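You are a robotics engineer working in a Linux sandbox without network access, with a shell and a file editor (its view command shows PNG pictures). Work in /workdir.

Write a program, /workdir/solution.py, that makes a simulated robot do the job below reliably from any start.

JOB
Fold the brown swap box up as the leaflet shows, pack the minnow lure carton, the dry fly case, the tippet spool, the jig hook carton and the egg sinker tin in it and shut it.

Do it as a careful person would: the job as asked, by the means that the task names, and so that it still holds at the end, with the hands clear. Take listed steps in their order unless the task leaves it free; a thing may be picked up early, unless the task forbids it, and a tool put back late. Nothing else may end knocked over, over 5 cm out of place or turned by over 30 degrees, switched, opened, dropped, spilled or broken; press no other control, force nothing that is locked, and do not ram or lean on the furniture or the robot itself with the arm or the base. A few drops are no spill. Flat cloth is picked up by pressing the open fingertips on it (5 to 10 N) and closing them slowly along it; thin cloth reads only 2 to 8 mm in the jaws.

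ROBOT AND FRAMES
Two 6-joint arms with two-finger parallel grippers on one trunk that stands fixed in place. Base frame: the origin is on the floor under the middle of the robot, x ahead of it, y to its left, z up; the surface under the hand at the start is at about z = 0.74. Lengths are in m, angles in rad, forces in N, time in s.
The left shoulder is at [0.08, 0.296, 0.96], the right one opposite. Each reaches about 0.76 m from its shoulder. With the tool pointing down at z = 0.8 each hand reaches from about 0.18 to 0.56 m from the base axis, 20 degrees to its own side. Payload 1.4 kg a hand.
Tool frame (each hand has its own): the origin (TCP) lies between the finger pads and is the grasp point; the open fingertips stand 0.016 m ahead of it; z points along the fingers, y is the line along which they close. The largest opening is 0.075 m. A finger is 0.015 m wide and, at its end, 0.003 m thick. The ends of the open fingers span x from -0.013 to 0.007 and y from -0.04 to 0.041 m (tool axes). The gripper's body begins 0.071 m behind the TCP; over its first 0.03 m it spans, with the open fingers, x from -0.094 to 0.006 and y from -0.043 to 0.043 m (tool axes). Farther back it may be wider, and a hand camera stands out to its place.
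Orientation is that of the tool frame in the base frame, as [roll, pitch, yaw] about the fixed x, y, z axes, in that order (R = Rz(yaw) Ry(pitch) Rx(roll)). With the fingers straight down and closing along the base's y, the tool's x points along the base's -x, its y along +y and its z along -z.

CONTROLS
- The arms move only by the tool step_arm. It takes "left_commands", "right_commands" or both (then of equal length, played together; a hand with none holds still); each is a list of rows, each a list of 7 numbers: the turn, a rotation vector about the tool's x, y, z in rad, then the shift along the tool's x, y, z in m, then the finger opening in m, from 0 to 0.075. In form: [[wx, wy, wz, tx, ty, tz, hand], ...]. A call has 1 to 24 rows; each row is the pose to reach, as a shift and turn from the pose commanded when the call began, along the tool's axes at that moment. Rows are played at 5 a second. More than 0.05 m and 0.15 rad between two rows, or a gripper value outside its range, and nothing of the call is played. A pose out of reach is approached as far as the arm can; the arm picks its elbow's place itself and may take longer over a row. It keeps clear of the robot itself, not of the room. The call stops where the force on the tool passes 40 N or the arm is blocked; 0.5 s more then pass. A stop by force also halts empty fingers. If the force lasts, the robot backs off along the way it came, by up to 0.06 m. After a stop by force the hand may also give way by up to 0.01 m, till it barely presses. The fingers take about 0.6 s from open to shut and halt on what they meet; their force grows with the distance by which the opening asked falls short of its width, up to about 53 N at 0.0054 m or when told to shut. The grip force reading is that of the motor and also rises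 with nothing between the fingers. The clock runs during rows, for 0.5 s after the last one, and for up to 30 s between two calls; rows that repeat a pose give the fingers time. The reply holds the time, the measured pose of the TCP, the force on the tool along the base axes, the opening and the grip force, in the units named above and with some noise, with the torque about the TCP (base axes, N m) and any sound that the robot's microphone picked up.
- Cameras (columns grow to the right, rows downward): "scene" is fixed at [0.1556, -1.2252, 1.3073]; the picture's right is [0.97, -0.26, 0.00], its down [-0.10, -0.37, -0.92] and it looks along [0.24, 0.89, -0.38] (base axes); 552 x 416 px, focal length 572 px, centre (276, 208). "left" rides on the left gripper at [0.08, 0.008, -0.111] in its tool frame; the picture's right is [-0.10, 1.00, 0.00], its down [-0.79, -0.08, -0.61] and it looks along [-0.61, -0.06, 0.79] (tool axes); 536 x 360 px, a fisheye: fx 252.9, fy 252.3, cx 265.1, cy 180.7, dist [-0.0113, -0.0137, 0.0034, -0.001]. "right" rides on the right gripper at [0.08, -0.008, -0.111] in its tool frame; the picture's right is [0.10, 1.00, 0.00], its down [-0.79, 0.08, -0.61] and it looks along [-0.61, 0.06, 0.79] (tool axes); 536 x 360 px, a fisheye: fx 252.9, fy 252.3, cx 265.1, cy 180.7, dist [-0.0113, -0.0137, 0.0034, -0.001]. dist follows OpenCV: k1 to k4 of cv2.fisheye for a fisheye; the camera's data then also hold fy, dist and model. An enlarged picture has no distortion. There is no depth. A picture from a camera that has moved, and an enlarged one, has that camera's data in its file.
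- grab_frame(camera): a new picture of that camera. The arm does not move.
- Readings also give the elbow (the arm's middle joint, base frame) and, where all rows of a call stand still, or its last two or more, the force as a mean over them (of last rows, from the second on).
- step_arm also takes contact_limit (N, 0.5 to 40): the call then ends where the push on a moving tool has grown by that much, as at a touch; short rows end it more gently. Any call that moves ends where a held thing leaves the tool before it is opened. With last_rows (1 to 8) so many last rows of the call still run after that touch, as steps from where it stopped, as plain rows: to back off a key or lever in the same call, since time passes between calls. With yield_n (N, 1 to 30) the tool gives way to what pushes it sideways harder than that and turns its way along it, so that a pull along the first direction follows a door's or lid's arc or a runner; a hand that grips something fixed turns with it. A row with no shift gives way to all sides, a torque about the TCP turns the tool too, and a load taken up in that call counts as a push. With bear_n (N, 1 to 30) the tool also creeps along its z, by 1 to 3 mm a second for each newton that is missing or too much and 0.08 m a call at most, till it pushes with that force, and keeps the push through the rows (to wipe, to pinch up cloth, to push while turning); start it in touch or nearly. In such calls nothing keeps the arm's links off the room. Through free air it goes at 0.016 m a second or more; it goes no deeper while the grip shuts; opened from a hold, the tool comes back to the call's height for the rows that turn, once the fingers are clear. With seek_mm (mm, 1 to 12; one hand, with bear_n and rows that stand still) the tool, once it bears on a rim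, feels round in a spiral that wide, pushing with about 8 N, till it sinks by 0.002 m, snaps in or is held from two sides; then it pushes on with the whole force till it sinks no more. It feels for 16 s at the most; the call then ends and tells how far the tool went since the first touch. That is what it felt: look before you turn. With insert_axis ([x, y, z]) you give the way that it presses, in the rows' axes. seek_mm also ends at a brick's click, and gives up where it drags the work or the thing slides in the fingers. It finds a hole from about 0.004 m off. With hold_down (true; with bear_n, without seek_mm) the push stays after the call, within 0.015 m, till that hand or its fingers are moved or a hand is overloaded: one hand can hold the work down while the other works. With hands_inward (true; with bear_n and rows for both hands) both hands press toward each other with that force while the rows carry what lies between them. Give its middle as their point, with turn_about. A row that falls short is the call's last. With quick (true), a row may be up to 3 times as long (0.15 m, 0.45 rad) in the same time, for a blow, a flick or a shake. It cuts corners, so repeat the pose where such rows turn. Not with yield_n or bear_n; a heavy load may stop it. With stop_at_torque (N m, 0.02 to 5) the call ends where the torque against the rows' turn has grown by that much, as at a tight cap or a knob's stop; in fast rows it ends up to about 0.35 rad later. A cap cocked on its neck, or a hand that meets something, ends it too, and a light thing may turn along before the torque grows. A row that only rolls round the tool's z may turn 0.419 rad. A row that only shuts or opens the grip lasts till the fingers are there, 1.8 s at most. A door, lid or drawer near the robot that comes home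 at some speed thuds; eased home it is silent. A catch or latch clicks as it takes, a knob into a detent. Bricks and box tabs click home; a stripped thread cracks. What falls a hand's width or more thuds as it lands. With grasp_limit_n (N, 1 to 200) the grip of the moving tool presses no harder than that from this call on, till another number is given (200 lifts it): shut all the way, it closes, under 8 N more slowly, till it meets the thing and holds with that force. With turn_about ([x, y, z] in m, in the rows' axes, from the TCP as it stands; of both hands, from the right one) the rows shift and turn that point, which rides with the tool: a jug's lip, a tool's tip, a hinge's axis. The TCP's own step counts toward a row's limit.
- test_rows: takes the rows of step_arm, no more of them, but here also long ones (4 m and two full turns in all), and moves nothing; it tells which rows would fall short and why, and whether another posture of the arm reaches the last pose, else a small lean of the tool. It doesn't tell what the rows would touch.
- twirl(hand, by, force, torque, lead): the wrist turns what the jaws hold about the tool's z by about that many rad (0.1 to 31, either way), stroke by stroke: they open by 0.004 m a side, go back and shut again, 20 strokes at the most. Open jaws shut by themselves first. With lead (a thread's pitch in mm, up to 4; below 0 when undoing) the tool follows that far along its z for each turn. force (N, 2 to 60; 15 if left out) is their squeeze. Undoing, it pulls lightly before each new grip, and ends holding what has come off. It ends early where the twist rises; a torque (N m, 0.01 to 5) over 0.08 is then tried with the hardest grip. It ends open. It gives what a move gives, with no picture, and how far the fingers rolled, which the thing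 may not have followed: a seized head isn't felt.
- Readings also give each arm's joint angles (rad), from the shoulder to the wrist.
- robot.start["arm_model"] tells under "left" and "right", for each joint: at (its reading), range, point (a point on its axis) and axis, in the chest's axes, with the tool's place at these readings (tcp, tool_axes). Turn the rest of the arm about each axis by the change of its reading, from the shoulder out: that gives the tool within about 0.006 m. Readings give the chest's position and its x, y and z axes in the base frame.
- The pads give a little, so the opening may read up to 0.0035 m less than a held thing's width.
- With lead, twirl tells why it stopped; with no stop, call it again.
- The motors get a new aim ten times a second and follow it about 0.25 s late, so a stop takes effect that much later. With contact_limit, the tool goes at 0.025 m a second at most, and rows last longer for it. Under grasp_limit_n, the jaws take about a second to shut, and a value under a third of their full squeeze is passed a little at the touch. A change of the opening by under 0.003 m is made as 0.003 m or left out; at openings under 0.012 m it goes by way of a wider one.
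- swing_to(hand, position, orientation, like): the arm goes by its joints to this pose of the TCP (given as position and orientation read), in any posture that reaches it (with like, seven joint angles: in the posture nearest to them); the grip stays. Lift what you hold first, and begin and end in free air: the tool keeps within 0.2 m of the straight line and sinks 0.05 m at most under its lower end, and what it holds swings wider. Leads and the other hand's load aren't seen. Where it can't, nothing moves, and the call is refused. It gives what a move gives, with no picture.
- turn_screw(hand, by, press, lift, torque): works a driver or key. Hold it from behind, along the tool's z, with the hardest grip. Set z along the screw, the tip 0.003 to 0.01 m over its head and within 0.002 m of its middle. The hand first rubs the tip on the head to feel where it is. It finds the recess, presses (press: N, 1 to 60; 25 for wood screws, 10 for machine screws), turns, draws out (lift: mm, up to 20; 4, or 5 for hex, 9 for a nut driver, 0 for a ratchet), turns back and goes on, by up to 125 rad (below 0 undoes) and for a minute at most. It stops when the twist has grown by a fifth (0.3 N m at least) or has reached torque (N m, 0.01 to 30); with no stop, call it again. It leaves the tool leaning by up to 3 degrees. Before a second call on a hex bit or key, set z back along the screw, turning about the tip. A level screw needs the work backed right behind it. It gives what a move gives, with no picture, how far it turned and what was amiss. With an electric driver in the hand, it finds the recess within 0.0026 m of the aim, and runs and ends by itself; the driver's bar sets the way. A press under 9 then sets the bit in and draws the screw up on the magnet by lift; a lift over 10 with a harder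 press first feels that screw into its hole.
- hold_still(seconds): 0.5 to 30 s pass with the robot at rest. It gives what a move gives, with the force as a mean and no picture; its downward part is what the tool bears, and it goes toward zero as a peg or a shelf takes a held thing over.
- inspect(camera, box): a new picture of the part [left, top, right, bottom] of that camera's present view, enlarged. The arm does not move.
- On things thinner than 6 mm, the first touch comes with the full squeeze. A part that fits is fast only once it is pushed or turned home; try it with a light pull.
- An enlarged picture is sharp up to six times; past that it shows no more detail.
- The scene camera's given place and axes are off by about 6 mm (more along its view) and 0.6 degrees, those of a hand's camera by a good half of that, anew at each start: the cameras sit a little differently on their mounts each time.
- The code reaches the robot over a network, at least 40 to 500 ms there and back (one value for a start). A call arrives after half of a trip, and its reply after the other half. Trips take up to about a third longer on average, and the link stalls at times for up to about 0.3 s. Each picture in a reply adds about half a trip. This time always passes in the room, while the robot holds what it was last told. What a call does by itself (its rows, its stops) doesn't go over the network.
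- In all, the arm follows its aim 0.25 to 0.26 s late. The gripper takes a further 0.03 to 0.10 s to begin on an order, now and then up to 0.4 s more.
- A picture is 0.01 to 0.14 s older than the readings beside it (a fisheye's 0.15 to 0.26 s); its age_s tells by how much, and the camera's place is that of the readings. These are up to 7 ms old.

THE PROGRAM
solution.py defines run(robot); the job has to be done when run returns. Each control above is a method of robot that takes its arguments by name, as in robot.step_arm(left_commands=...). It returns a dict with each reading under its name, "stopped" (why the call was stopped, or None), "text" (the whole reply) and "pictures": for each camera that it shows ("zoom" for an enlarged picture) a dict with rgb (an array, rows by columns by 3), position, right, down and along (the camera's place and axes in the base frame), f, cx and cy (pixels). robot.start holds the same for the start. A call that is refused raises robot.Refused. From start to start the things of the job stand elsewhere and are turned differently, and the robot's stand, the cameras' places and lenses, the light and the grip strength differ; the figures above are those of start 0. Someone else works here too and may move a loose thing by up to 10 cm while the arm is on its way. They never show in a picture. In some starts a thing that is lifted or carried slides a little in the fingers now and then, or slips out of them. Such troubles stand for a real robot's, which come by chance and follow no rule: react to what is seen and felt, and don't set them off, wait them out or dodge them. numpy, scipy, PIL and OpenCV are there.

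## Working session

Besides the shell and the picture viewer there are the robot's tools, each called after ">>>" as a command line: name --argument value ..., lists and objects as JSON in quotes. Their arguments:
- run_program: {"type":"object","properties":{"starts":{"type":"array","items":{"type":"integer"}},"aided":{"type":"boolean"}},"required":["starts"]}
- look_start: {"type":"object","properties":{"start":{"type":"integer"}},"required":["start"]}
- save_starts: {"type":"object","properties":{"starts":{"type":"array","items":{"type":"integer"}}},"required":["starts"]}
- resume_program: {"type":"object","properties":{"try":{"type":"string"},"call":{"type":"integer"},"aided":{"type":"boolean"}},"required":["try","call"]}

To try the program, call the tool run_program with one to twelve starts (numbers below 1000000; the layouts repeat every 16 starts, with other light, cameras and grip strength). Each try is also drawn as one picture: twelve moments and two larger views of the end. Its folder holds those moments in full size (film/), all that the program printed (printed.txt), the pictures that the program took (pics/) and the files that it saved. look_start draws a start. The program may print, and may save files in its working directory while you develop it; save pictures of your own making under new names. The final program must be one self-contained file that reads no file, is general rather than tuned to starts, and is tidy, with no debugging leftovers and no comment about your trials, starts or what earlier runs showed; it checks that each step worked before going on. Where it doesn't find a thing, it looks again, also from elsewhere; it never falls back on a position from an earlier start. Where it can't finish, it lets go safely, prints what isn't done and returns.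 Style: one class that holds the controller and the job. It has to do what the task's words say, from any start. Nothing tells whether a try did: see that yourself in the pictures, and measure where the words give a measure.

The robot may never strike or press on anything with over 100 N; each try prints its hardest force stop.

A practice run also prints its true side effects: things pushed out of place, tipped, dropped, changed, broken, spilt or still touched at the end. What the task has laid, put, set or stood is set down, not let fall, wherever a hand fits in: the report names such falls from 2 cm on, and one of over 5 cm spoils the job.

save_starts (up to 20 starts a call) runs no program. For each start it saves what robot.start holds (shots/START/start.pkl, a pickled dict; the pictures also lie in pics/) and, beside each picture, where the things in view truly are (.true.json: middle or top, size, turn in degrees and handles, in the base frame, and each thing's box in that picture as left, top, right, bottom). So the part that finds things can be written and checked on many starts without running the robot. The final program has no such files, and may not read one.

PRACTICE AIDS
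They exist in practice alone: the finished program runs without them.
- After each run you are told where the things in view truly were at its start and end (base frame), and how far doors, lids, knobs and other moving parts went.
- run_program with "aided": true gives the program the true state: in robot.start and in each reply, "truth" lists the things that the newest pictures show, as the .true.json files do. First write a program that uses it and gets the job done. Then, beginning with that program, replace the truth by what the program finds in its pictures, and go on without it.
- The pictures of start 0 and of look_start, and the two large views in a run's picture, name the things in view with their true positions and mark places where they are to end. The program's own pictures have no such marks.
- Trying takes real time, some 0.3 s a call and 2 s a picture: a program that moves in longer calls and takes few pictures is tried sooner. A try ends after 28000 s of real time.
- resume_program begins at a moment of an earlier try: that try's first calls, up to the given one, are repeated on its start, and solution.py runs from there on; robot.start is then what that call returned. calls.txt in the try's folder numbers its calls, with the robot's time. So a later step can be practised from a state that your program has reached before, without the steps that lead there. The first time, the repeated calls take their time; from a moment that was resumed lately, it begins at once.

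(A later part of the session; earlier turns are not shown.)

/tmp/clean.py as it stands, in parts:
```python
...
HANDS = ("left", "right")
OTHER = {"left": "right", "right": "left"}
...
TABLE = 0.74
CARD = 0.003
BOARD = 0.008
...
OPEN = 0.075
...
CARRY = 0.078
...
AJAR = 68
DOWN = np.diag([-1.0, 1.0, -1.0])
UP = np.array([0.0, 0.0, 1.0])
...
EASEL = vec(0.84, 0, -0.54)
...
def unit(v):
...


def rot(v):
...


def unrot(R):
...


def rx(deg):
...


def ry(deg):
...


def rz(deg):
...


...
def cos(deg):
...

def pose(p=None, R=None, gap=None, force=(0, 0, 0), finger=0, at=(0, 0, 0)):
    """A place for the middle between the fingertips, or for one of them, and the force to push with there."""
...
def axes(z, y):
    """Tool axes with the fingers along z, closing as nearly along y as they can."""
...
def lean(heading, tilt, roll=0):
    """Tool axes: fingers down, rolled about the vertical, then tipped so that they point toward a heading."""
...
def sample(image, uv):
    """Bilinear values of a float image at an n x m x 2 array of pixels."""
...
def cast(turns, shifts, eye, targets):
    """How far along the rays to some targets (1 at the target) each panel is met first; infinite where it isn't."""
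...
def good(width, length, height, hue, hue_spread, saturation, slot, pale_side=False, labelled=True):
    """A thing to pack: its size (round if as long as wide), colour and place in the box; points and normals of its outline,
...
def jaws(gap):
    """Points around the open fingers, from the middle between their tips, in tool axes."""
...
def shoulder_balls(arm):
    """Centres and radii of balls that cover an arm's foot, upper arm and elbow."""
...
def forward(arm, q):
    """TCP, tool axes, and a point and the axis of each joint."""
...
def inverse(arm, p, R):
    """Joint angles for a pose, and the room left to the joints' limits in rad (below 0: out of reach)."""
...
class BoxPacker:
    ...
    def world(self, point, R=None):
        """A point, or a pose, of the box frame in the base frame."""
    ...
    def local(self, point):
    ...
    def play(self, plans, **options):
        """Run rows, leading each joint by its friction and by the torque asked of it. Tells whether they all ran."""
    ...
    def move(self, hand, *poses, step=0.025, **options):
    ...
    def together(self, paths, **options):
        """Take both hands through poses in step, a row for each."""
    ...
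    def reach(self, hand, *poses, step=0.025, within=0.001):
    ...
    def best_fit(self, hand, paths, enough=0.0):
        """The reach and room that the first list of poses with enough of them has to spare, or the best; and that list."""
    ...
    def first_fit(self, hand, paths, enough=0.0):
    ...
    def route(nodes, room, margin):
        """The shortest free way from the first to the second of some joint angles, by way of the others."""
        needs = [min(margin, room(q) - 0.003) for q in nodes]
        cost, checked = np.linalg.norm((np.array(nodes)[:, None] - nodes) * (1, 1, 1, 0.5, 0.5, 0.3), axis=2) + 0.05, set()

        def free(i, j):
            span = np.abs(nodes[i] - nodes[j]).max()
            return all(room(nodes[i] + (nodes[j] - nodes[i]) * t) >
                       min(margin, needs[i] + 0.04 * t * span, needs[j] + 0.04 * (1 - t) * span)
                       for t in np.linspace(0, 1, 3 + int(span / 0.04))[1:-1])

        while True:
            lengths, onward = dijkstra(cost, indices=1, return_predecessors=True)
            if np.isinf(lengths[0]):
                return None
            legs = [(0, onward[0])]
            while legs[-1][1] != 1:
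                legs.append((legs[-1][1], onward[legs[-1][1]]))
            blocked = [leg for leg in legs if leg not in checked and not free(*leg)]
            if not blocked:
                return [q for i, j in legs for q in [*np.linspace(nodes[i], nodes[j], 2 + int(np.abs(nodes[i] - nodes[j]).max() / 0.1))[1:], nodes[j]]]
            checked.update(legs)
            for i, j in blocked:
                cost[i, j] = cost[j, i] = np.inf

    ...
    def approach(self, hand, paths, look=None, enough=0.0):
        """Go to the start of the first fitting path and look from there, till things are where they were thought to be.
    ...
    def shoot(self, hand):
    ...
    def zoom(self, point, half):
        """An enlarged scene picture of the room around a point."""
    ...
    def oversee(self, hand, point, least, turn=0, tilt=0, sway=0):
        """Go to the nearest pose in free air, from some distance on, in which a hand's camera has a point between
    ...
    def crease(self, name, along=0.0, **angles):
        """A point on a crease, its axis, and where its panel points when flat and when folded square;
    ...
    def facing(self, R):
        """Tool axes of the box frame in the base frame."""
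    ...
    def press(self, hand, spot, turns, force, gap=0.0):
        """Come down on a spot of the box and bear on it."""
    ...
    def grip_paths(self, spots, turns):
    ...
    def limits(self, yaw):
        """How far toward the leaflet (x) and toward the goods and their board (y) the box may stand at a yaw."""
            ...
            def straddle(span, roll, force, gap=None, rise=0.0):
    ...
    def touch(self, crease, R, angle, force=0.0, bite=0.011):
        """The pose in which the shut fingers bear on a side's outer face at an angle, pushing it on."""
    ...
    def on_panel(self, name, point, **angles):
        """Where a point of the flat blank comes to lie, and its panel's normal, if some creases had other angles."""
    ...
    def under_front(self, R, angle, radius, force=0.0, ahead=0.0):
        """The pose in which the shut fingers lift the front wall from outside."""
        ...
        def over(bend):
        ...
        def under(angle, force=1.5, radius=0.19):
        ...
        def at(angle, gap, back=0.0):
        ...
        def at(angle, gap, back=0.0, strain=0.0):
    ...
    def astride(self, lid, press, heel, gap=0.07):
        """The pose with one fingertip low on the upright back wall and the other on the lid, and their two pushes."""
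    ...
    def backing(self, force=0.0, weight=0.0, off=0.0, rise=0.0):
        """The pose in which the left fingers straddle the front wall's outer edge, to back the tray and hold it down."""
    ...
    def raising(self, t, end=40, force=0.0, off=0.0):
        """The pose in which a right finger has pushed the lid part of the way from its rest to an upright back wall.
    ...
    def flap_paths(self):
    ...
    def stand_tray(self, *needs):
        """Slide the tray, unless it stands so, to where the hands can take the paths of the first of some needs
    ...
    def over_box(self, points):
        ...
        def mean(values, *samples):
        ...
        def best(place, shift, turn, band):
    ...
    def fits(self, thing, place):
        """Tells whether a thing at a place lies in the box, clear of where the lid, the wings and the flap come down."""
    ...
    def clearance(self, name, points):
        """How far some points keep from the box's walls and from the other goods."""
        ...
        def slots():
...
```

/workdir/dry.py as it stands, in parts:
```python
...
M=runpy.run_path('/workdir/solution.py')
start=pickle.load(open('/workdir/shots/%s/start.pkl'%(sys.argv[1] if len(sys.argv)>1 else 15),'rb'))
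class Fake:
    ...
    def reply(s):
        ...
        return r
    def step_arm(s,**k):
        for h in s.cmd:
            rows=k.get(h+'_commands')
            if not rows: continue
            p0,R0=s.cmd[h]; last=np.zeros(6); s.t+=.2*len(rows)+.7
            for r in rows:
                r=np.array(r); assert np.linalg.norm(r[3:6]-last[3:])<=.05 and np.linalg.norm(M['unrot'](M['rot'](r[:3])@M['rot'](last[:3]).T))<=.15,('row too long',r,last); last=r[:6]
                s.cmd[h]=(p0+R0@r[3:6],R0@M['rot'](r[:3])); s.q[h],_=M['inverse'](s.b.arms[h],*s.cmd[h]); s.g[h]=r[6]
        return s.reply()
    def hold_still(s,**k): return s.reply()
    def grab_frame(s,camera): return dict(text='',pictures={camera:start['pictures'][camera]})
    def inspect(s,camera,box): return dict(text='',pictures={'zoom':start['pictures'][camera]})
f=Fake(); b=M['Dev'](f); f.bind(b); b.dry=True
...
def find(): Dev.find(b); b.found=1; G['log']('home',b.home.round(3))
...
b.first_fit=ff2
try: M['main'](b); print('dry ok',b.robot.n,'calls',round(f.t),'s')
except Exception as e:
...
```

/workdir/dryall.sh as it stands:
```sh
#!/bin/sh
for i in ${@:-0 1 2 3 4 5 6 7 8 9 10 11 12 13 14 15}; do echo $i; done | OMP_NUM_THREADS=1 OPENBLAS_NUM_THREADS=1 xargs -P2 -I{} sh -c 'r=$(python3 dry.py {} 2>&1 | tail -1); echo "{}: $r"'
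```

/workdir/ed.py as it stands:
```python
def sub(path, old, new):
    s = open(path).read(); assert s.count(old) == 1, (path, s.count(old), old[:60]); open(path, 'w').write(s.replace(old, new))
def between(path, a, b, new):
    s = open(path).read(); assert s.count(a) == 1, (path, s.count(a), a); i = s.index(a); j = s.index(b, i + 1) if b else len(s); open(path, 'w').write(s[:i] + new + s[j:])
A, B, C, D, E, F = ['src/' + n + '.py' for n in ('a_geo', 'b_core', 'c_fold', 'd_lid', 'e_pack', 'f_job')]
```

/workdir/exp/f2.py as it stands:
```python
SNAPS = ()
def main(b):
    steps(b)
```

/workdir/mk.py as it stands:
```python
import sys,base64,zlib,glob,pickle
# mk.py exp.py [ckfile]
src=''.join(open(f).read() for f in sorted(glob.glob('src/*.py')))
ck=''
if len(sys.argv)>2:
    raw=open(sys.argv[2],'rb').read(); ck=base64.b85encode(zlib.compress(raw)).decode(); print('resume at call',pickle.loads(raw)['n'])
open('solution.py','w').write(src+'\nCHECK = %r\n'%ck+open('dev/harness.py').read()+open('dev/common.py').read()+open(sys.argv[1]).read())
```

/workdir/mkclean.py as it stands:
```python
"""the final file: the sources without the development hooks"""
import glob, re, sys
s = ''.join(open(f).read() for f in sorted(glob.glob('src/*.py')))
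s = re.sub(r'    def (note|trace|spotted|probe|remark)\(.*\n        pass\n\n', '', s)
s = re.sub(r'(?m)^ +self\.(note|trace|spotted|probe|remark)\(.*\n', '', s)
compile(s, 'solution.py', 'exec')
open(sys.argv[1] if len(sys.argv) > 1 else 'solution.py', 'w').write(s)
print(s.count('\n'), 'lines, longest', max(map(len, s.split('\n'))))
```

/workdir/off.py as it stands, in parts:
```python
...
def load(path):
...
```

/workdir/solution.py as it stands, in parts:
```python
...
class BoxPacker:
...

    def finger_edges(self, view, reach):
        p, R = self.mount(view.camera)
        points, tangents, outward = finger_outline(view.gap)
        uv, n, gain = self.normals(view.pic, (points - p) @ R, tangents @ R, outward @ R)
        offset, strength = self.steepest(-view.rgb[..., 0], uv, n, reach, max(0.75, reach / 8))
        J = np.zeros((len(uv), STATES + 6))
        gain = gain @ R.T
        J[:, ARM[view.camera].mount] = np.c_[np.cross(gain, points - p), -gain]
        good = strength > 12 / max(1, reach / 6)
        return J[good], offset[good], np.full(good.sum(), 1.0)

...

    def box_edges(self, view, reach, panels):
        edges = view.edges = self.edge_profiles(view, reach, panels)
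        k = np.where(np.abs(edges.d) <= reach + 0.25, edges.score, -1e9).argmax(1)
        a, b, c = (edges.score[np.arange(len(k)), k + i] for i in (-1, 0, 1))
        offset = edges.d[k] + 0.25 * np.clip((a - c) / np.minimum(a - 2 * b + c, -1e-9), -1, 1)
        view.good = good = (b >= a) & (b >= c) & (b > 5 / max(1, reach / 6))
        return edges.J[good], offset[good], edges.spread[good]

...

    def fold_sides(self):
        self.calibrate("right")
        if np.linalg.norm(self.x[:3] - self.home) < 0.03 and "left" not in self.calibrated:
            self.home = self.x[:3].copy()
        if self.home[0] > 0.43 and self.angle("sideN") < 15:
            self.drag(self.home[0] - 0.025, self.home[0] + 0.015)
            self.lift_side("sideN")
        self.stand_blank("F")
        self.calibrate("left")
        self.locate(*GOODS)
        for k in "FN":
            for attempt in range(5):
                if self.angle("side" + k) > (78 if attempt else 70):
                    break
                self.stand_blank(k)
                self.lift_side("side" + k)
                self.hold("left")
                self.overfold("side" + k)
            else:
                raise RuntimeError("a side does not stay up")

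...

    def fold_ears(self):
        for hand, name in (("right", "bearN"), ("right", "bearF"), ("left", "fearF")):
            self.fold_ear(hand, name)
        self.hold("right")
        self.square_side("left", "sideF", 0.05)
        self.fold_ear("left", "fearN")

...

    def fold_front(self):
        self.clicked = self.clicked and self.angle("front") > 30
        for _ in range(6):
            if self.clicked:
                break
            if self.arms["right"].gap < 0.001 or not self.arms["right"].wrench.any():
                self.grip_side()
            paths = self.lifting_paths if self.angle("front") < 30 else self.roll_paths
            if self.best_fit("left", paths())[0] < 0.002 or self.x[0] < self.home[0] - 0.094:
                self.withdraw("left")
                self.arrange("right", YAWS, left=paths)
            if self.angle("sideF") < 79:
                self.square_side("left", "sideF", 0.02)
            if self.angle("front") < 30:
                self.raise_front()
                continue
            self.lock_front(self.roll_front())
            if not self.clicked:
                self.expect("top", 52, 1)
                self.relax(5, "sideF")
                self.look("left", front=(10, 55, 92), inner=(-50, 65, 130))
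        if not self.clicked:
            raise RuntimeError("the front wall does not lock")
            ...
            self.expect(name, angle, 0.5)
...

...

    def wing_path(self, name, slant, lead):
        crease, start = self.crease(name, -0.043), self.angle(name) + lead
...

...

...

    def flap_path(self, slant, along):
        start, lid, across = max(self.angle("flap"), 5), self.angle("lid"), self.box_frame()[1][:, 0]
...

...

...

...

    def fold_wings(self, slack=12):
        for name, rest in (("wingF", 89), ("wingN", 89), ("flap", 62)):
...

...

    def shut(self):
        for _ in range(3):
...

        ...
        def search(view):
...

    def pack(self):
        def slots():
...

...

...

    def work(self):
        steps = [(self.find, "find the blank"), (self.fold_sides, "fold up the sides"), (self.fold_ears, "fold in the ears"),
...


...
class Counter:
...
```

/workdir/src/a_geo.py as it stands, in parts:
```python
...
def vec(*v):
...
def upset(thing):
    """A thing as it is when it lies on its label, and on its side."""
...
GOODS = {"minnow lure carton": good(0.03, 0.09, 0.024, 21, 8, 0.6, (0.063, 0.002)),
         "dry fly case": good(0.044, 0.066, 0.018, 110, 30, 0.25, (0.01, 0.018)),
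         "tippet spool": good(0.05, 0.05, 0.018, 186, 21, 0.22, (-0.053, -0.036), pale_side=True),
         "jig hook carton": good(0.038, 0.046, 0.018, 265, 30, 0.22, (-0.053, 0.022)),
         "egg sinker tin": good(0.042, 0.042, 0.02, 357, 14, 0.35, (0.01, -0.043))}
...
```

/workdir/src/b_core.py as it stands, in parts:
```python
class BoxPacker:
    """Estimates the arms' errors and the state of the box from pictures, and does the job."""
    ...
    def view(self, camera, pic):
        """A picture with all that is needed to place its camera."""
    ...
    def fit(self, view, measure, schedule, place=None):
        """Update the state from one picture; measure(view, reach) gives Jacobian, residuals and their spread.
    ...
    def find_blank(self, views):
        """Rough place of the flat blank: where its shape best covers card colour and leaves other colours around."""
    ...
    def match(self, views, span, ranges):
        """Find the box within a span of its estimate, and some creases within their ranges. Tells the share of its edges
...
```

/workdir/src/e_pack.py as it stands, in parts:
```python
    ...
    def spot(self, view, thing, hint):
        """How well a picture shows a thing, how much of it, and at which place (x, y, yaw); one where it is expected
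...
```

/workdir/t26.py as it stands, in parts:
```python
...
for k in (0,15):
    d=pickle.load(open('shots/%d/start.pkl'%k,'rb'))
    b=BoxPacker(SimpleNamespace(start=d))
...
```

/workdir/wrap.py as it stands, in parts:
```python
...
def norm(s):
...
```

```bash
cd /workdir && python3 - <<'E'
s=open('dry.py').read()
s=s.replace("    def step_arm(s,**k):\n","    def step_arm(s,**k):\n        s.sum=getattr(s,'sum',0)+sum(np.abs(k[h]).sum() for h in k if h.endswith('commands'))\n")
s=s.replace("round(f.t),'s')","round(f.t),'s','sum %.6f'%f.sum)")
open('dry.py','w').write(s)
E
cat > t56.py <<'E'
"""regression fingerprint of the vision code"""
from off import *
import json
cv2.setNumThreads(1)
for p in sorted(glob.glob('runs/064_start94/m_*.pkl'))[::7]:
    b,views,T,fresh,d=load(p); b.home=d['home']
    r=b.match(views,d['span'],d['ranges']); print(p[-14:],'%.6f %.4f %.8f'%(*r,np.abs(b.x).sum()))
for p in sorted(glob.glob('runs/064_start94/g_*.pkl'))[::12]:
    b,views,T,fresh,d=load(p); b.home=d['home']
    print(p[-10:],*['%.7f'%(s+sh+pl.sum()) for s,sh,pl in [b.spot(views[0],t,vec(.4,0,0)) for t in [*GOODS.values(),*upset(GOODS['dry fly case'])]]])
for s in (1,7,14):
    st=pickle.load(open('shots/%d/start.pkl'%s,'rb')); b=BoxPacker(SimpleNamespace(start=st)); b.find()
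    v=b.view('left',st['pictures']['left']); b.fit(v,b.finger_edges,[14,8,4]); print('%.9f'%np.abs(b.x).sum(),v.hidden.sum(),b.find_blank([v]))
E
(python3 t56.py > /tmp/fp0.txt; sh dryall.sh 1 7 9 14 15 2 | sort >> /tmp/fp0.txt) 2>&1; cat /tmp/fp0.txt
```

```text
/m_0029_16.pkl 0.997118 inf 1.69865703
/m_0136_16.pkl 0.994460 28.9991 2.36338183
/m_0210_16.pkl 0.982558 inf 3.99875313
/m_0282_16.pkl 0.913043 inf 6.42792987
/m_0332_16.pkl 0.956107 inf 9.04822731
/m_0387_16.pkl 0.901146 inf 10.90749449
/m_0491_16.pkl 0.968254 inf 15.91994238
/m_0556_16.pkl 0.815287 131.7949 19.61431369
/m_0596_16.pkl 0.889697 206.5979 20.95168892
/m_0976_16.pkl 0.773795 38.4460 20.98879276
/m_1102_16.pkl 0.883721 99.9404 23.21155624
g_0104.pkl 64.7521617 -8.0764385 2.2535074 -4.5306161 1.5335834 28.9414952 -5.7331921
g_0634.pkl -8.1435064 -7.9539935 0.9495955 18.0857027 1.8619177 -8.2032156 -28.2314921
g_0736.pkl -9.4497110 -6.2865382 1.5201544 -10.6367846 1.3168608 -11.7852582 -15.1266553
g_0823.pkl -4.2906376 9.7874100 1.5472546 -10.9273955 2.3617870 -6.9497745 -9.4368836
g_0897.pkl -15.9341079 -17.9948959 1.9186231 -19.5894364 0.4680000 -20.4788082 8.4445230
g_0944.pkl -0.2424323 -7.3904876 1.5497497 -9.4252824 2.3157156 -11.9439932 -14.4082583
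g_1026.pkl -7.9648262 -17.0443888 1.9253000 -20.1229072 0.4680000 -17.4209113 77.5809321
1.662947424 83877 1.0208796
1.403895073 83797 1.1623056
1.632828038 83876 0.71379477
14: dry ok 547 calls 1072 s sum 2027.961585
15: dry ok 458 calls 887 s sum 1672.736763
1: dry ok 464 calls 911 s sum 1686.521862
2: dry ok 503 calls 971 s sum 1960.958420
7: dry ok 507 calls 1001 s sum 2089.525272
9: dry ok 519 calls 1027 s sum 2204.816984
```

```bash
cd /workdir && cat > /tmp/patch.txt <<'E'
@a181 2
                point = [x0 + (x1 - x0) * t, y0 + (y1 - y0) * t, CARD / 2]
                rows.append((point, [(y1 - y0) / length, (x0 - x1) / length, 0], i, 0 if twin is None else max(i, twin)))
@a222 1
        hit = start[..., :2] + t[..., None] * way[..., :2]
        cell = np.clip(hit * 2000 + (400.5, 700.5), 0, (799, 1399)).astype(int)
@a229 2
    """A thing to pack: its size (round if as long as wide), colour and place in the box; points and normals of its
    outline, and points on its label and to either side of that."""
@a239 3
    return SimpleNamespace(width=width, length=length, height=height, round=width == length, slot=vec(*slot),
                           hue=hue, hue_spread=hue_spread, saturation=saturation, pale_side=pale_side,
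                           rim=rim * half, normals=normals, label=label * half + height * UP, labelled=labelled)
@a246 1
    colour = thing.hue, thing.hue_spread, thing.saturation
    return [good(width, thing.length, height, *colour, thing.slot, thing.pale_side, labelled=False)
@a268 1
    hsv = cv2.cvtColor(cv2.GaussianBlur(rgb, (0, 0), 0.8) / 255, cv2.COLOR_RGB2HSV)
    hue, saturation, value = np.moveaxis(hsv, 2, 0)
@a294 1
    return np.array([[x, s * (gap / 2 + y), -depth]
                     for depth, thick in ((0, .0025), (.01, .0043), (.02, .006), (.03, .008), (.042, .013))
@a326 1
    hand += [(-.044, 0, z, .036) for z in (-.125, -.16, -.195)]
    hand += [(.01, 0, -.125, .02), (.05, 0, -.13, .02), (.09, 0, -.125, .03)]
@b17 1
                drag=vec(0.004, 0.013, 0.009, 0.009, 0.010, 0.007), way=np.zeros(6),
                grip=OPEN, wrench=np.zeros(6), in_step=True)
@b32 1
            spread[part.joints] = np.radians([1, 1.8, 1.8, 1.8, 1.5, 1.5, .15, .2, .4, .4, .3, .3, .2] + [.1] * 5)
@b50 1
            turn = Rotation.from_euler("xyz", reply[hand + "_orientation"])
            arm.read = vec(*reply[hand + "_position"]), turn.as_matrix()
@b125 1
        """Rows (joint angles, opening, wrench and its give) along straight lines through poses, or one for each."""
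@b175 1
                length = max(np.linalg.norm(p - p0) / 0.045, np.linalg.norm(unrot(R0.T @ R)) / 0.13)
                parts = max(parts, math.ceil(length))
@b211 1
        holding = [hand for hand in halted if hand not in moving and self.arms[hand].wrench.any()]
        loads = {hand: self.arms[hand].wrench[:3] for hand in holding}
@b223 1
                hand=hand, position=p.tolist(), orientation=Rotation.from_matrix(R).as_euler("xyz").tolist(),
                like=np.insert(arm.q, 2, 0).tolist()))
@b299 1
        arm, other = self.arms[hand], OTHER[hand]
        others, sizes = map(np.concatenate, zip(self.balls(other), shoulder_balls(self.arms[other])))
@b308 2
            distances.append((self.home + (0.197, 0, 0) - balls) @ EASEL)
            distances.append((np.linalg.norm(balls[:, None] - others, axis=2) - sizes).min(1))
            own_foot = np.minimum(balls, 0.97) * UP + arm.points[0] * (1, 1, 0)
            distances.append(np.linalg.norm(balls - own_foot, axis=1) - 0.04)
@b320 1
        """The first list of poses with enough reach and room to spare, or else the best; and what it has to spare."""
@b345 1
        def leg_rows(i, j):
            count = 2 + int(np.abs(nodes[i] - nodes[j]).max() / 0.1)
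            return [*np.linspace(nodes[i], nodes[j], count)[1:], nodes[j]]
@b362 1
                return [q for leg in legs for q in leg_rows(*leg)]
@b371 2
        retreats = (0.05, 0), (0.12, 0), (0.2, 0), (0, 0.06), (0, 0.15), (0.1, 0.1), (0.12, 0.2), (0.2, 0.12)
        vias = [inverse(arm, p - back * R[:, 2] + rise * UP, R)[0]
                for p, R in (forward(arm, q)[:2] for q in ends) for back, rise in retreats]
@b377 2
            rows = [SimpleNamespace(q=q, grip=goal.grip if 2 * i >= len(way) else gap, wrench=np.zeros(6), give=0)
                    for i, q in enumerate(way)]
            if rows and self.play({hand: rows}):
@b393 1
            shift, turn = np.linalg.norm(path[0].p - start.p), np.linalg.norm(unrot(path[0].R.T @ start.R))
            return max(shift / 0.12, turn) < 0.1 + 0.05 * attempt
@b401 1
            poses = self.first_fit(hand, options, enough)
            spare, close = self.best_fit(hand, filter(begins_here, options), enough)
@b425 1
        balls = [self.balls(hand) for hand in HANDS if hand != camera] + [*map(shoulder_balls, self.arms.values())]
@b432 1
                dense = part[:, None, None] + (part[None, :, None] - part[:, None, None]) * vec(0, .33, .66)[:, None]
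                dense = dense.reshape(-1, 3)
@b467 1
        cell = np.clip(uv, 0, (width - 1, height - 1)).astype(int)
        return view.hidden[cell[..., 1], cell[..., 0]] == 0
@b484 1
        profiles = sample(image, uv[:, None] + n[:, None] * d[:, None])
        fall = -2 * ndimage.gaussian_filter1d(profiles, 2 * blur, axis=1, order=1)
@b560 2
        met = cast(turns, shifts, eye, (points - 0.002 * outward)[keep]).min(0)
        keep[keep] = met > 1 - 0.0015 / np.linalg.norm(points[keep] - eye, axis=1)
        panel, cut, points, outward, normal = panel[keep], cut[keep], points[keep], outward[keep], normal[keep]
        uv, n, gain = uv[keep], n[keep], gain[keep]
@b569 2
        strips = [(uv + k * side)[:, None] + n[:, None] * d[:, None] for k in (-1, -.5, 0, .5, 1)]
        colour = sum(sample(view.rgb, strip) for strip in strips) / 5 if len(uv) else np.zeros((0, len(d), 3))
@b576 1
        second = np.take_along_axis(np.where(np.isinf(behind)[:, None], 0.4 * steep, -fall), later, 1)
@b585 2
        score = np.where(np.abs(d) <= reach + 0.75, score, 0)
        return SimpleNamespace(d=d, score=score[use], J=J[use], spread=spread[use], uv=uv[use], n=n[use],
                               points=points[use], outline=np.isinf(behind)[use])
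@b611 1
            light = top.sum(2) + 30
            warm = np.clip((red - blue) / light, -0.1, 0.1) + 2 * np.clip((red - green) / light, -0.1, 0)
@b618 1
                outline = panel.outline @ rz(yaw)[:2, :2].T
                cv2.fillPoly(shape, [np.round(outline[:, ::-1] / cell + 70).astype(np.int32)], 1)
@b621 1
            template = (inside / inside.sum() - rim / rim.sum()).astype(np.float32)
            score = cv2.matchTemplate(evidence, template, cv2.TM_CCORR)
@b628 3
        """Places of the box, within a span of the estimate, at which its outline best parts card colour from others."""
        most = 250 * min(span, 0.12)
        shifts, turns = np.arange(-span, span + 0.001, 0.004), np.arange(-most, most + 1, 2)
        grid = np.stack(np.meshgrid(shifts, shifts, [0.0], indexing="ij"), -1).reshape(-1, 1, 3)
@b643 1
        score = score - 100 * np.linalg.norm(grid[:, 0], axis=1) - 0.2 * np.abs(turns)[:, None]
        score = score.reshape(len(turns), len(shifts), -1)
@b662 1
        peaks = map(tuple, np.argwhere(score == ndimage.maximum_filter(score, 3)))
        peaks = sorted(peaks, key=lambda cell: -score[cell])
@b677 1
        near = 0.003 / np.linalg.norm(rays, axis=1)
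        crowds = cKDTree(unit(rays)).query_ball_point(unit(rays), near, return_length=True)
@b684 2
        """Find the box within a span of its estimate, and some creases within their ranges. Tells the share of its
        edges that agree, and by how many edges these angles beat quite different ones."""
@b696 2
            score = sum(view.merit for view in views) - len(ranges) * min(4, np.abs(angles - usual).sum() / 4)
            return SimpleNamespace(x=self.x, P=self.P, angles=angles, share=count[0] / max(count[1], 60), score=score)
@b712 1
        rivals = [one.score for one in tries if np.abs(one.angles - best.angles).sum() > 10]
        return best.share, best.score - max(rivals, default=-np.inf)
@b715 2
        """The ranges of the creases that a mishap may have changed: the back wall's and the lid's once the tray is
        locked, till then those that were last looked for, unless they have been folded beyond them since."""
@b718 1
        return {name: (low, self.angle(name), high) for name, (low, _, high) in ranges.items()
                if low - 6 < self.angle(name) < high + 3}
@b721 2
        """Bring the estimate up to date from the scene camera and some hands' cameras; for one or two creases that have
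        changed, give the least, the usual and the greatest angle. In doubt, search wider, then from elsewhere."""
@b774 3
                (-.02, 0, .13, 0, 0, 0), (-.02, -.02, .08, 60, 20, 25), (0, .03, .08, 95, 10, -25),
                (.06, .03, .13, 0, 40, 0), (0, .01, .06, -50, 20, -30), (-.03, .05, .1, -90, 0, 20),
                (-.03, .03, .04, 0, 10, 0), (.02, .07, .07, -60, 0, 0), (.02, .07, .07, 60, 0, 0),
                (.04, .05, .1, 20, 0, -20), (.04, .05, .1, -20, 0, 20)):
@b779 1
                rough = self.P[mount, mount][4, 4] > 0.001 ** 2
                self.fit(view, self.finger_edges, [14, 8, 4, 2, 2] if rough else [2, 2])
@b803 1
            scene = self.robot.grab_frame(camera="scene")["pictures"]["scene"]
            views = [self.view("scene", scene), self.shoot("right")]
@c69 1
        """Slide the blank, with two fingertips on its base, to between two distances from the robot, if need be."""
@c79 1
            push = 5 * unit(goal - here) - 12 * UP
            count = 2 + int(max(np.linalg.norm(goal - here) / 0.02, abs(yaw) / 5))
@c109 1
        edges = [self.goods[name][1] - thing.length / 2 if name in self.goods else y0 + 0.19
                 for name, thing in GOODS.items()]
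@c111 1
        return vec(x0 + 0.175 - (x - 0.6 * z).max(),
                   min(edge - 0.015 - max(0.115, y[z < 0.035].max()), y0 + 0.19 - y[z < 0.012].max()))
@c114 2
        """Slide the tray, by the wall that a hand grips, to where the paths that are to follow have room to spare, at
        one of some yaws (the first is preferred), and pin it down again. Tells how much there is to spare."""
@c122 1
        clear = here[0] > near - 0.006 and here[1] < self.limits(here[2])[1] + 0.005
        if clear and min(yaws) - 5 < here[2] < max(yaws) + 5:
@c154 2
                R = axes(-crease.onward(roll), outer * crease.radial(roll))
                anchor = crease.point - inset * crease.out + rise * UP
                push = -force * (UP + max(slant, 0.006 * roll) * crease.out)
                return pose(anchor, R, gap or span, push, at=(0, -outer * span / 2, 0))
@c159 2
            poses = [straddle(wide, 0, 0, rise=0.045), straddle(wide, 0, 0, rise=0.012 + bite),
                     straddle(wide, dip, 0, rise=0.008), straddle(wide, dip, 1), straddle(wide, dip, weight),
                     straddle(span, dip, weight, span - 0.025)]
@c166 1
            return [*poses, straddle(wide, 0.3 * roll, weight / 2),
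                    straddle(wide, 0, 0, rise=0.002), straddle(wide, 0, 0, rise=0.055)]
@c173 1
        anchored = self.move("right", poses[4], step=0.003)
        if anchored and self.move("right", *[poses[5]] * 6, step=0.003, grasp_limit_n=squeeze + harder):
@c204 1
        edge = crease.point + 0.043 * radial - CARD / 2 * onward
        tip = edge + bite * share * finger - (shape[4:] @ face).max() * face
@c212 2
        for heading, tilt, roll, sway in (
                (90, 30, 90, 15), (90, 30, 90, 5), (75, 30, 75, 5), (75, 30, 75, -5), (75, 42, 75, 0),
                (60, 30, 60, -5), (72, 45, 0, 0), (64, 52, 0, 0), (55, 52, 0, 0)):
@c222 3
                sweep = [self.touch(crease, R, angle, np.interp(angle - start, (0, 20), (1.5, 6)),
                                    np.interp(angle, (70, 130), (0.014, 0.008)))
                         for angle in np.arange(start + 4, 136, 7)]
                yield [*[pose(outside + rise * UP, R, 0) for rise in (0.05, 0.01, 0)],
                       self.touch(crease, R, start, 1), *sweep, self.touch(crease, R, 146, 14, 0.008),
@c250 1
                poses = [self.touch(crease, R, *stage) for stage in ((start, 0), (85, 1), (96, 2), (start, 0))]
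@c306 1
        if side == "sideN":
            turns += [(55, 30, 55, 0)]
        else:
            turns += [(75, 35, 0, 0), (72, 45, 0, 0), (66, 52, 0, 0), (55, 52, 0, 0)]
@c312 1
            poses = self.approach(hand, lambda: (path(way * heading, tilt, way * roll, sway)
                                                 for heading, tilt, roll, sway in turns))
@c340 1
        turns = [lean(90, tilt, 90) for tilt in (36, 30, 20, 10)]
        self.grip("right", lambda: self.grip_paths([(-0.1015, -0.025, 0.0135)], turns), 0.001)
@c354 3
            sweep = [(angle, min(span, np.interp(angle, (18, 60), (0.075, 0.05))), 0.5 + angle / 40)
                     for angle in range(25, 96, 10)]
            stages = (38, 0.155), (19, 0.124), (18, span - 0.005), *sweep, (60, 0.06), (60, 0.07, 0, 0.05)
            yield [self.under_front(R, *stage) for stage in stages]
@c377 1
            spot = vec(0, np.interp(bend, (50, 100), (0.157, 0.16)), 0)
            tip, normal = self.on_panel("inner", spot, front=90, top=top, inner=bend - top)
@c379 3
            span = np.interp(bend, (60, 80), (0.094, 0.083)) - self.local(tip)[1]
            gap = np.interp(bend, (15, 60), (0, 1)) * span / cos(tilt)
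            down = np.interp(bend, (100, 120, 150), (6, 7, 3))
            inward = np.interp(bend, (60, 80, 120, 150), (0, 4, 4, 1))
            force = np.interp(bend, (0, 30), (2, 6)) * normal if bend < 65 else -down * UP - inward * ahead
@c400 1
            locking = [pose(self.world((0, 0.078, 0.004)), self.facing(rx(tilt) @ ry(-pitch) @ DOWN), 0.01)
                       for tilt in (0, 6)]
            yield [*poses, *map(over, bends), *locking]
@c416 2
            spot, rocked = self.world((0, 0.078, 0.004)), rot(across * math.radians(tilt)) @ R
            self.move("left", *[pose(spot, R, 0, -8 * UP)] * 4, *[pose(spot, rocked, 0, -8 * UP)] * 3)
@d35 2
            yield [pose(low + 0.08 * UP, R, 0), pose(low), pose(low - 0.05 * crease.out),
                   under(15, radius=0.2), under(25, radius=0.2), *map(under, range(35, 102, 11)),
                   *[under(angle, 0) for angle in (90, 70, 45)], under(35, 0, 0.25)]
@d100 2
        return [at(start, wide, 0.08), at(start, wide), *[at(angle, 0) for angle in np.linspace(start, 150, 10)],
                at(120, 0), at(90, 0), at(90, 0.02), at(90, 0.02, 0.08), at(90, OPEN, 0.08)]
@d110 4
            tip = crease.point + 0.013 * crease.radial(angle) - back * z
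            return pose(tip, axes(z, np.cross(across, z)), gap, -1.5 * strain * crease.up)

        sweep = [at(start + (115 - start) * t, 0, 0, min(1, 2 * t)) for t in np.linspace(0, 1, 11)]
        return [at(start, 0.045, 0.06), at(start, 0.045), *sweep, at(92, 0, 0, 0.7), at(69, 0, 0, 0.4),
                at(69, 0.03, 0, 0.4), at(69, 0.03, 0.06, 0.4), at(69, OPEN, 0.06, 0.4)]
@d158 1
        along += math.sqrt(along ** 2 + gap ** 2 - (low - surface) @ (low - surface))
        high = surface + along * crease.radial(lid)
@d171 2
        tip = self.world((0, 0.083 + off, 0.036 + off / 3 + rise))
        return pose(tip, self.facing(rz(15) @ rx(-55) @ DOWN), 0.012, self.facing(vec(0, -force, -weight)), finger=1)
@d180 1
        spot = crease.point + (0.072 - 0.015 * t) * crease.radial(angle) - CARD / 2 * crease.onward(angle)
        spot += self.facing(vec(0, -off, 0))
@d192 1
        return [[self.raising(0, off=0.05), self.raising(0.5, force=2),
                 self.astride(40, 3, 0), self.astride(72, 4.5, 10.5), self.astride(83, 6.5, 0)]]
@d217 1
        self.together({"right": [self.raising(t, lid, t * lid / 13) for t in steps],
                       "left": [self.backing(2.5 + 2.5 * t, 13) for t in steps]})
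@d221 2
        """Take the lid nearly down with one finger, while the other keeps the back wall upright; where something
        holds it up, let it back. Tells whether it came down."""
@d234 1
        self.together({"right": [self.astride(AJAR, 4, 0)] * 4,
                       "left": [self.backing(5 * t, 13 * t) for t in (0.6, 0.3, 0, 0)]})
@d240 1
        """See where the flap hangs, bend it in over the front wall and take it down behind it.
        Tells whether the lid stays down."""
@d272 1
                turns = [lean(0, 5), lean(0, 20), lean(0, 35), lean(-60, 40)]
                self.press("left", (0, 0.068, 0.046), turns, 7, 0.018)
@e17 1
        """The middle of a thing's underside at some places (x, y, yaw): in the box, or on, at or beside the board."""
@e20 1
        level = np.where(self.over_box(points), CARD, np.interp(beyond, (0, 0.018, 0.028), (BOARD, 0.005, 0)))
        return points + level[..., None] * UP
@e42 1
        spill = mean(beyond[..., 0] * (far == top)[..., 0], beyond)
        colour = np.minimum(mean(inner[..., 0], inner) / 0.3, 1) - 2 * spill
@e45 1
        paler = 2 * (border[..., 2] - np.abs(on[..., 2])) / (np.abs(border[..., 2]) + 0.15)
        label = mean(np.clip(paler, -1, 1), on, border)
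@e71 2
        peaks = map(tuple, np.argwhere(blobs == ndimage.maximum_filter(blobs, 9)))
        rough = [best(vec(xs[i], ys[j], 0), 0.015 + thing.length / 3, 90, 0.004)[2]
                 for i, j in sorted(peaks, key=lambda cell: -blobs[cell])[:3] if blobs[i, j] > 0.008]
@e76 2
        """Find goods afresh with the left hand's camera: from where it is, from above where they were or seem to be,
        then from other places. What was laid in the box and shows nowhere else is still there.
        Tells whether all were found."""
@e91 1
                credible = agree > 0.6 * count or name not in self.laid or self.fits(thing, place)
                if close and credible and score > max(0.55, 1.42 - share):
@e98 1
            yaw = math.degrees(self.x[5])
            return {name: vec(*self.world(self.laid[name])[:2], yaw) for name in names if name in self.laid}
@e103 3
        for turn, offset in ((-60, None), (0, None), (-60, (-0.1, 0.32)), (60, None), (0, (0.08, 0.3)),
                             (-90, (0, 0.08)), (90, (0, 0.42)), (-100, None), (0, (0.15, 0.15)), (0, (-0.12, 0.15)),
                             (100, None)):
            if not hints:
                break
            x, y = self.home[:2] + offset if offset else next(iter(hints.values()))[:2]
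            if self.oversee("left", vec(x, y, TABLE), 0.11, turn):
@e115 1
        """Tells whether a thing at a place lies in the box, clear of where the lid, its wings and its flap come."""
@e134 1
        spots = spots[np.abs(spots[:, 0]) + thing.width / 2 < 0.086]
        spots = spots[np.abs(spots[:, 1] + 0.006) + thing.length / 2 < 0.066]
@e150 1
        most = min(22, math.degrees((thing.height - 0.011) / thing.width))
        sways = [0] if thing.round else vec(0, 0.5, -0.5, 1, -1) * most
@e154 2
                rooms = {gap: self.clearance(name, (x, y, TABLE + BOARD) + jaws(gap) @ R.T)
                         for gap in (min(OPEN, thing.width + 0.028), thing.width + 0.014)}
                room, gap = max((min(room, 0.003) + gap / 20, gap) for gap, room in rooms.items())
@e160 1
            midway = pose((down[0].p + over.p) / 2, R @ rot(unrot(R.T @ over.R) / 2))
            yield [*down, pose(vec(x, y, TABLE + CARRY), R, 0), midway, over]
@e163 1
        """Slide a crowded thing toward free room under the fingertips; tip a too tall one with a rising push."""
@e173 2
        stroke = [pose(top + way - share * depth * UP, force=-force * UP)
                  for way, share in ((0, 1), (0, 1), (shift, 0.2), (shift, 0.2))]
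        self.move("left", *stroke, pose(), step=0.004)
@e180 1
        """Look once more from just above a thing, come down around it and shut gently. Tells whether it is held."""
@e223 1
            aimed = self.reach("left", over, above, step=0.012, within=0.0015)
            if aimed and self.move("left", down, down, step=0.005) and arm.gap > 0.015:
@e241 1
        def slots_and_flap():
            return (a + b for a in slots() for b in self.flap_paths())

        self.stand_tray(dict(left=slots_and_flap, right=self.lid_paths), dict(left=slots))
@f15 1
        """Do a step; after a failure, let go, look at the box and go on with what is left of it.
        Gives the last trouble if the step stays undone."""
@f29 3
        steps = [(self.find, "find the blank"),
                 (self.fold_sides, "fold up the sides"),
                 (self.fold_ears, "fold in the ears"),
                 (self.fold_front, "fold and lock the front wall"),
                 (self.fold_back, "raise the back wall and the lid"),
                 (self.fold_wings, "fold the lid's wings and flap"),
                 (self.pack, "pack the goods"),
                 (self.shut, "shut the box")]
E
cat > /tmp/e.py <<'E'
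from ed import *
import re
P=dict(zip('abcdef',(A,B,C,D,E,F)))
parts=re.findall(r'(?ms)^@(\w)(\d+) (\d+)\n(.*?)(?=^@\w\d|\Z)',open('/tmp/patch.txt').read())
for k,path in P.items():
    L=open('bak/src_prewrap/'+path.split('/')[-1]).read().splitlines(True)
    for _,n,c,t in sorted((p for p in parts if p[0]==k),key=lambda p:-int(p[1])):
        L[int(n)-1:int(n)-1+int(c)]=[t]
    open(path,'w').write(''.join(L))
sub(B,'''        needs = [min(margin, room(q) - 0.003) for q in nodes]
        def leg_rows''','''        def leg_rows''')
sub(B,'''        while True:
            lengths''','''        needs, checked = [min(margin, room(q) - 0.003) for q in nodes], set()
        cost = np.linalg.norm((np.array(nodes)[:, None] - nodes) * (1, 1, 1, 0.5, 0.5, 0.3), axis=2) + 0.05
        while True:
            lengths''')
sub(B,'''            if np.isinf(lengths[0]):
                return None''','''            if np.isinf(lengths[0]):
                return []''')
sub(B,'''        uv, n, gain = uv[keep], n[keep], gain[keep]
        gain = gain @ axes.T
''','''        uv, n, gain = uv[keep], n[keep], gain[keep] @ axes.T
''')
sub(A,'''                rows.append((point, [(y1 - y0) / length, (x0 - x1) / length, 0], i, 0 if twin is None else max(i, twin)))''','''                outward = [(y1 - y0) / length, (x0 - x1) / length, 0]
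                rows.append((point, outward, i, 0 if twin is None else max(i, twin)))''')
E
PYTHONPATH=. python3 /tmp/e.py && python3 mkclean.py /tmp/clean.py && python3 mk.py exp/f2.py; awk 'length>120 {print FILENAME": "$0}' src/*.py; (python3 t56.py > /tmp/fp1.txt; sh dryall.sh 1 7 9 14 15 2 | sort >> /tmp/fp1.txt) 2>&1; diff /tmp/fp0.txt /tmp/fp1.txt && echo SAME
```

```text
src/a_geo.py:     pitch, roll = math.atan2(side * M[0, 1], side * M[2, 1]) % (2 * math.pi), math.atan2(side * M[1, 0], -side * M[1, 2])
src/b_core.py:             views = [self.zoom(self.world((0, -0.05, 0.04)), 0.26 + 0.05 * attempt)] + [self.shoot(hand) for hand in hands]
src/c_fold.py:         """Pinch a side up till a finger gets under it, squeezing harder where its edge slips and less where the blank does."""
src/d_lid.py:         """Take a wing or the flap by its faces, turn it in so far that it springs back to its rest, and look where it stands."""
Traceback (most recent call last):
  File "/workdir/t56.py", line 2, in <module>
    from off import *
  File "/workdir/off.py", line 4, in <module>
    exec(src)
    ~~~~^^^^^
  File "<string>", line 1894
    self.facing(vec(0, -force, -weight)), finger=1)
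IndentationError: unexpected indent
1,21d0
< /m_0029_16.pkl 0.997118 inf 1.69865703
< /m_0136_16.pkl 0.994460 28.9991 2.36338183
< /m_0210_16.pkl 0.982558 inf 3.99875313
< /m_0282_16.pkl 0.913043 inf 6.42792987
< /m_0332_16.pkl 0.956107 inf 9.04822731
< /m_0387_16.pkl 0.901146 inf 10.90749449
< /m_0491_16.pkl 0.968254 inf 15.91994238
< /m_0556_16.pkl 0.815287 131.7949 19.61431369
< /m_0596_16.pkl 0.889697 206.5979 20.95168892
< /m_0976_16.pkl 0.773795 38.4460 20.98879276
< /m_1102_16.pkl 0.883721 99.9404 23.21155624
< g_0104.pkl 64.7521617 -8.0764385 2.2535074 -4.5306161 1.5335834 28.9414952 -5.7331921
< g_0634.pkl -8.1435064 -7.9539935 0.9495955 18.0857027 1.8619177 -8.2032156 -28.2314921
< g_0736.pkl -9.4497110 -6.2865382 1.5201544 -10.6367846 1.3168608 -11.7852582 -15.1266553
< g_0823.pkl -4.2906376 9.7874100 1.5472546 -10.9273955 2.3617870 -6.9497745 -9.4368836
< g_0897.pkl -15.9341079 -17.9948959 1.9186231 -19.5894364 0.4680000 -20.4788082 8.4445230
< g_0944.pkl -0.2424323 -7.3904876 1.5497497 -9.4252824 2.3157156 -11.9439932 -14.4082583
< g_1026.pkl -7.9648262 -17.0443888 1.9253000 -20.1229072 0.4680000 -17.4209113 77.5809321
< 1.662947424 83877 1.0208796
< 1.403895073 83797 1.1623056
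< 1.632828038 83876 0.71379477Traceback (most recent call last):
  File "/workdir/mkclean.py", line 6, in <module>
    compile(s, 'solution.py', 'exec')
    ~~~~~~~^^^^^^^^^^^^^^^^^^^^^^^^^^
  File "solution.py", line 1861
    self.look_at_lid("left")
               ^
IndentationError: unexpected indent
```

```bash
cd /workdir && python3 - <<'E'
import re,glob,difflib
parts=re.findall(r'(?ms)^@(\w)(\d+) (\d+)\n(.*?)(?=^@\w\d|\Z)',open('/tmp/patch.txt').read())
for k,n,c,t in parts:
    L=open(glob.glob('bak/src_prewrap/%s_*'%k)[0]).read().splitlines(True)
    old=''.join(L[int(n)-1:int(n)-1+int(c)])
    w=lambda s:set(re.findall(r'[\w.]+',s))
    lost=w(old)-w(t); new=w(t)-w(old)
    if len(lost)>2 or len(new)>4: print(k,n,'lost',lost,'new',new)
E
```

```text
b 320 lost {'that', 'list.', 'them'} new {'spare.', 'what', 'else', 'it'}
b 345 lost {'np.array', 'checked', 'np.linalg.norm', 'cost', 'axis', '0.5', 'None', '0.05', '0.3', 'set'} new {'j', 'leg_rows', 'np.linspace', '.max', 'count', 'def', 'np.abs', '0.1', 'return', 'int', 'i'}
b 362 lost {'j', '1', 'nodes', '2', 'np.linspace', '.max', 'np.abs', '0.1', 'int', 'i'} new {'leg', 'leg_rows'}
b 560 lost {'for', 'a', 'in'} new {'met'}
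b 628 lost {'np.zeros', 'to', 'up', 'len'} new {'within', 'most', '0.0'}
b 721 lost {'clear', 't', 'Where', 'isn'} new {'In', 'doubt'}
c 69 lost {'is', 'there.', 'unless', 'it', 'within', 'some'} new {'need', 'be.', 'between', 'if'}
d 171 lost {'The', 'and', 'left', 'outer', 's', 'back', 'down.', 'which', 'wall', 'edge', 'to', 'front', 'it', 'straddle', 'hold', 'fingers', 'the', 'tray', 'in'} new {'1', 'finger', 'vec', 'tip', 'weight', 'force'}
d 272 lost {'for', 'tilt', 'in'} new {'turns'}
e 17 lost {'it.', 'edge', 'over', 'its', 'board'} new {'board.'}
e 180 lost {'it.', 'fingers', 'the', 'hold'} new {'is', 'held.'}
```

```bash
cd /workdir && python3 - <<'E'
s=open('/tmp/patch.txt').read()
s=s.replace('@d171 2\n','''@d171 3
        """The pose in which the left fingers straddle the front wall's outer edge, to back the tray and pin it."""
''')
s+='''@a369 1
    pitch = math.atan2(side * M[0, 1], side * M[2, 1]) % (2 * math.pi)
    roll = math.atan2(side * M[1, 0], -side * M[1, 2])
@b728 1
            views = [self.zoom(self.world((0, -0.05, 0.04)), 0.26 + 0.05 * attempt), *map(self.shoot, hands)]
@c184 1
        """Pinch a side up till a finger gets under it: harder where its edge slips, softer where the blank does."""
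@d116 1
        """Take a wing or the flap by its faces, turn it in so far that it springs back to its rest, and look at it."""
'''
open('/tmp/patch.txt','w').write(s)
E
PYTHONPATH=. python3 /tmp/e.py && python3 mkclean.py /tmp/clean.py && python3 mk.py exp/f2.py; awk 'length>120 {print FILENAME": "$0}' src/*.py; (python3 t56.py > /tmp/fp1.txt; sh dryall.sh 1 7 9 14 15 2 | sort >> /tmp/fp1.txt) 2>&1; diff /tmp/fp0.txt /tmp/fp1.txt && echo SAME
```

```text
2287 lines, longest 120
SAME
```

```bash
cd /workdir && rm -rf bak/src_065 && cp -r src bak/src_065 && python3 mkclean.py && python3 - <<'E'
import ast,re,collections
s=open('/workdir/solution.py').read(); t=ast.parse(s)
words=collections.Counter(re.findall(r'\w+',s))
for n in ast.walk(t):
    if isinstance(n,ast.FunctionDef):
        if words[n.name]<2: print('unused def',n.name)
        st={x.id for x in ast.walk(n) if isinstance(x,ast.Name) and isinstance(x.ctx,ast.Store)}|{a.arg for a in n.args.args}
        ld={x.id for x in ast.walk(n) if isinstance(x,ast.Name) and isinstance(x.ctx,ast.Load)}
        if st-ld-{'_'}: print(n.name,'unused',st-ld-{'_'})
for n in t.body:
    if isinstance(n,ast.Assign):
        for x in ast.walk(n.targets[0]):
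            if isinstance(x,ast.Name) and words[x.id]<2: print('unused const',x.id)
att={x.attr for x in ast.walk(t) if isinstance(x,ast.Attribute) and isinstance(x.ctx,ast.Store)}-{x.attr for x in ast.walk(t) if isinstance(x,ast.Attribute) and isinstance(x.ctx,ast.Load)}
print('attrs never read',att)
print([l for l in s.split('\n') if re.search(r'open\(|print\(|truth|pickle|probe|remark|trial',l)])
print([n.name for n in ast.walk(t) if isinstance(n,ast.FunctionDef) and not ast.get_docstring(n) and n.col_offset<=4 and n.end_lineno-n.lineno>5])
E
```

```text
2287 lines, longest 120
unused def run
unused def __init__
look_again unused {'hand'}
attrs never read set()
['                print("Stopped because %s. Not done: %s." % (trouble, "; ".join(words for _, words in steps[i:])))', '        print("The box is folded, packed and shut.")']
['__init__', 'take_readings', 'finger_edges', 'box_edges', 'fold_sides', 'fold_front', 'wing_path', 'flap_path', 'fold_wings', 'shut', 'pack', 'work']
```

```bash
cd /workdir && cat > /tmp/e.py <<'E'
from ed import *
def doc(p, head, text): sub(p, '    def %s:\n' % head, '    def %s:\n        """%s"""\n' % (head, text))
doc(B, 'finger_edges(self, view, reach)', "Measure the fingers' outline in a hand's picture, which tells how its camera is mounted.")
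doc(B, 'box_edges(self, view, reach, panels)', "Measure how far the box's edges lie in a picture from where they are expected.")
doc(C, 'fold_sides(self)', "Learn the arms' errors on the flat blank, see where the goods are, and stand both sides up.")
doc(C, 'fold_ears(self)', "Swing the four ears in, each hand those at its own end.")
doc(C, 'fold_front(self)', "Raise the front wall and turn it over the ears, till the inner wall's tabs click into their slots.")
doc(D, 'wing_path(self, name, slant, lead)', "A way to take a wing from its end, turn it far past square and let it go.")
doc(D, 'flap_path(self, slant, along)', "A way to take the flap by its edge and turn it in, going along with the lid as that gives.")
doc(D, 'fold_wings(self, slack=12)', "Fold in those of the lid's wings and flap that lack more than some degrees.")
doc(D, 'shut(self)', "Bring the lid over, tuck its flap in and press it home, till it is seen to stay flush.")
doc(E, 'pack(self)', "Lay the goods in the box one by one, till all are seen there.")
doc(F, 'work(self)', "Do the steps in the leaflet's order, and say what is left undone.")
E
PYTHONPATH=. python3 /tmp/e.py && python3 mkclean.py && cp src/*.py bak/src_065/ && cp solution.py bak/solution_065.py
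```

```text
2298 lines, longest 120
```

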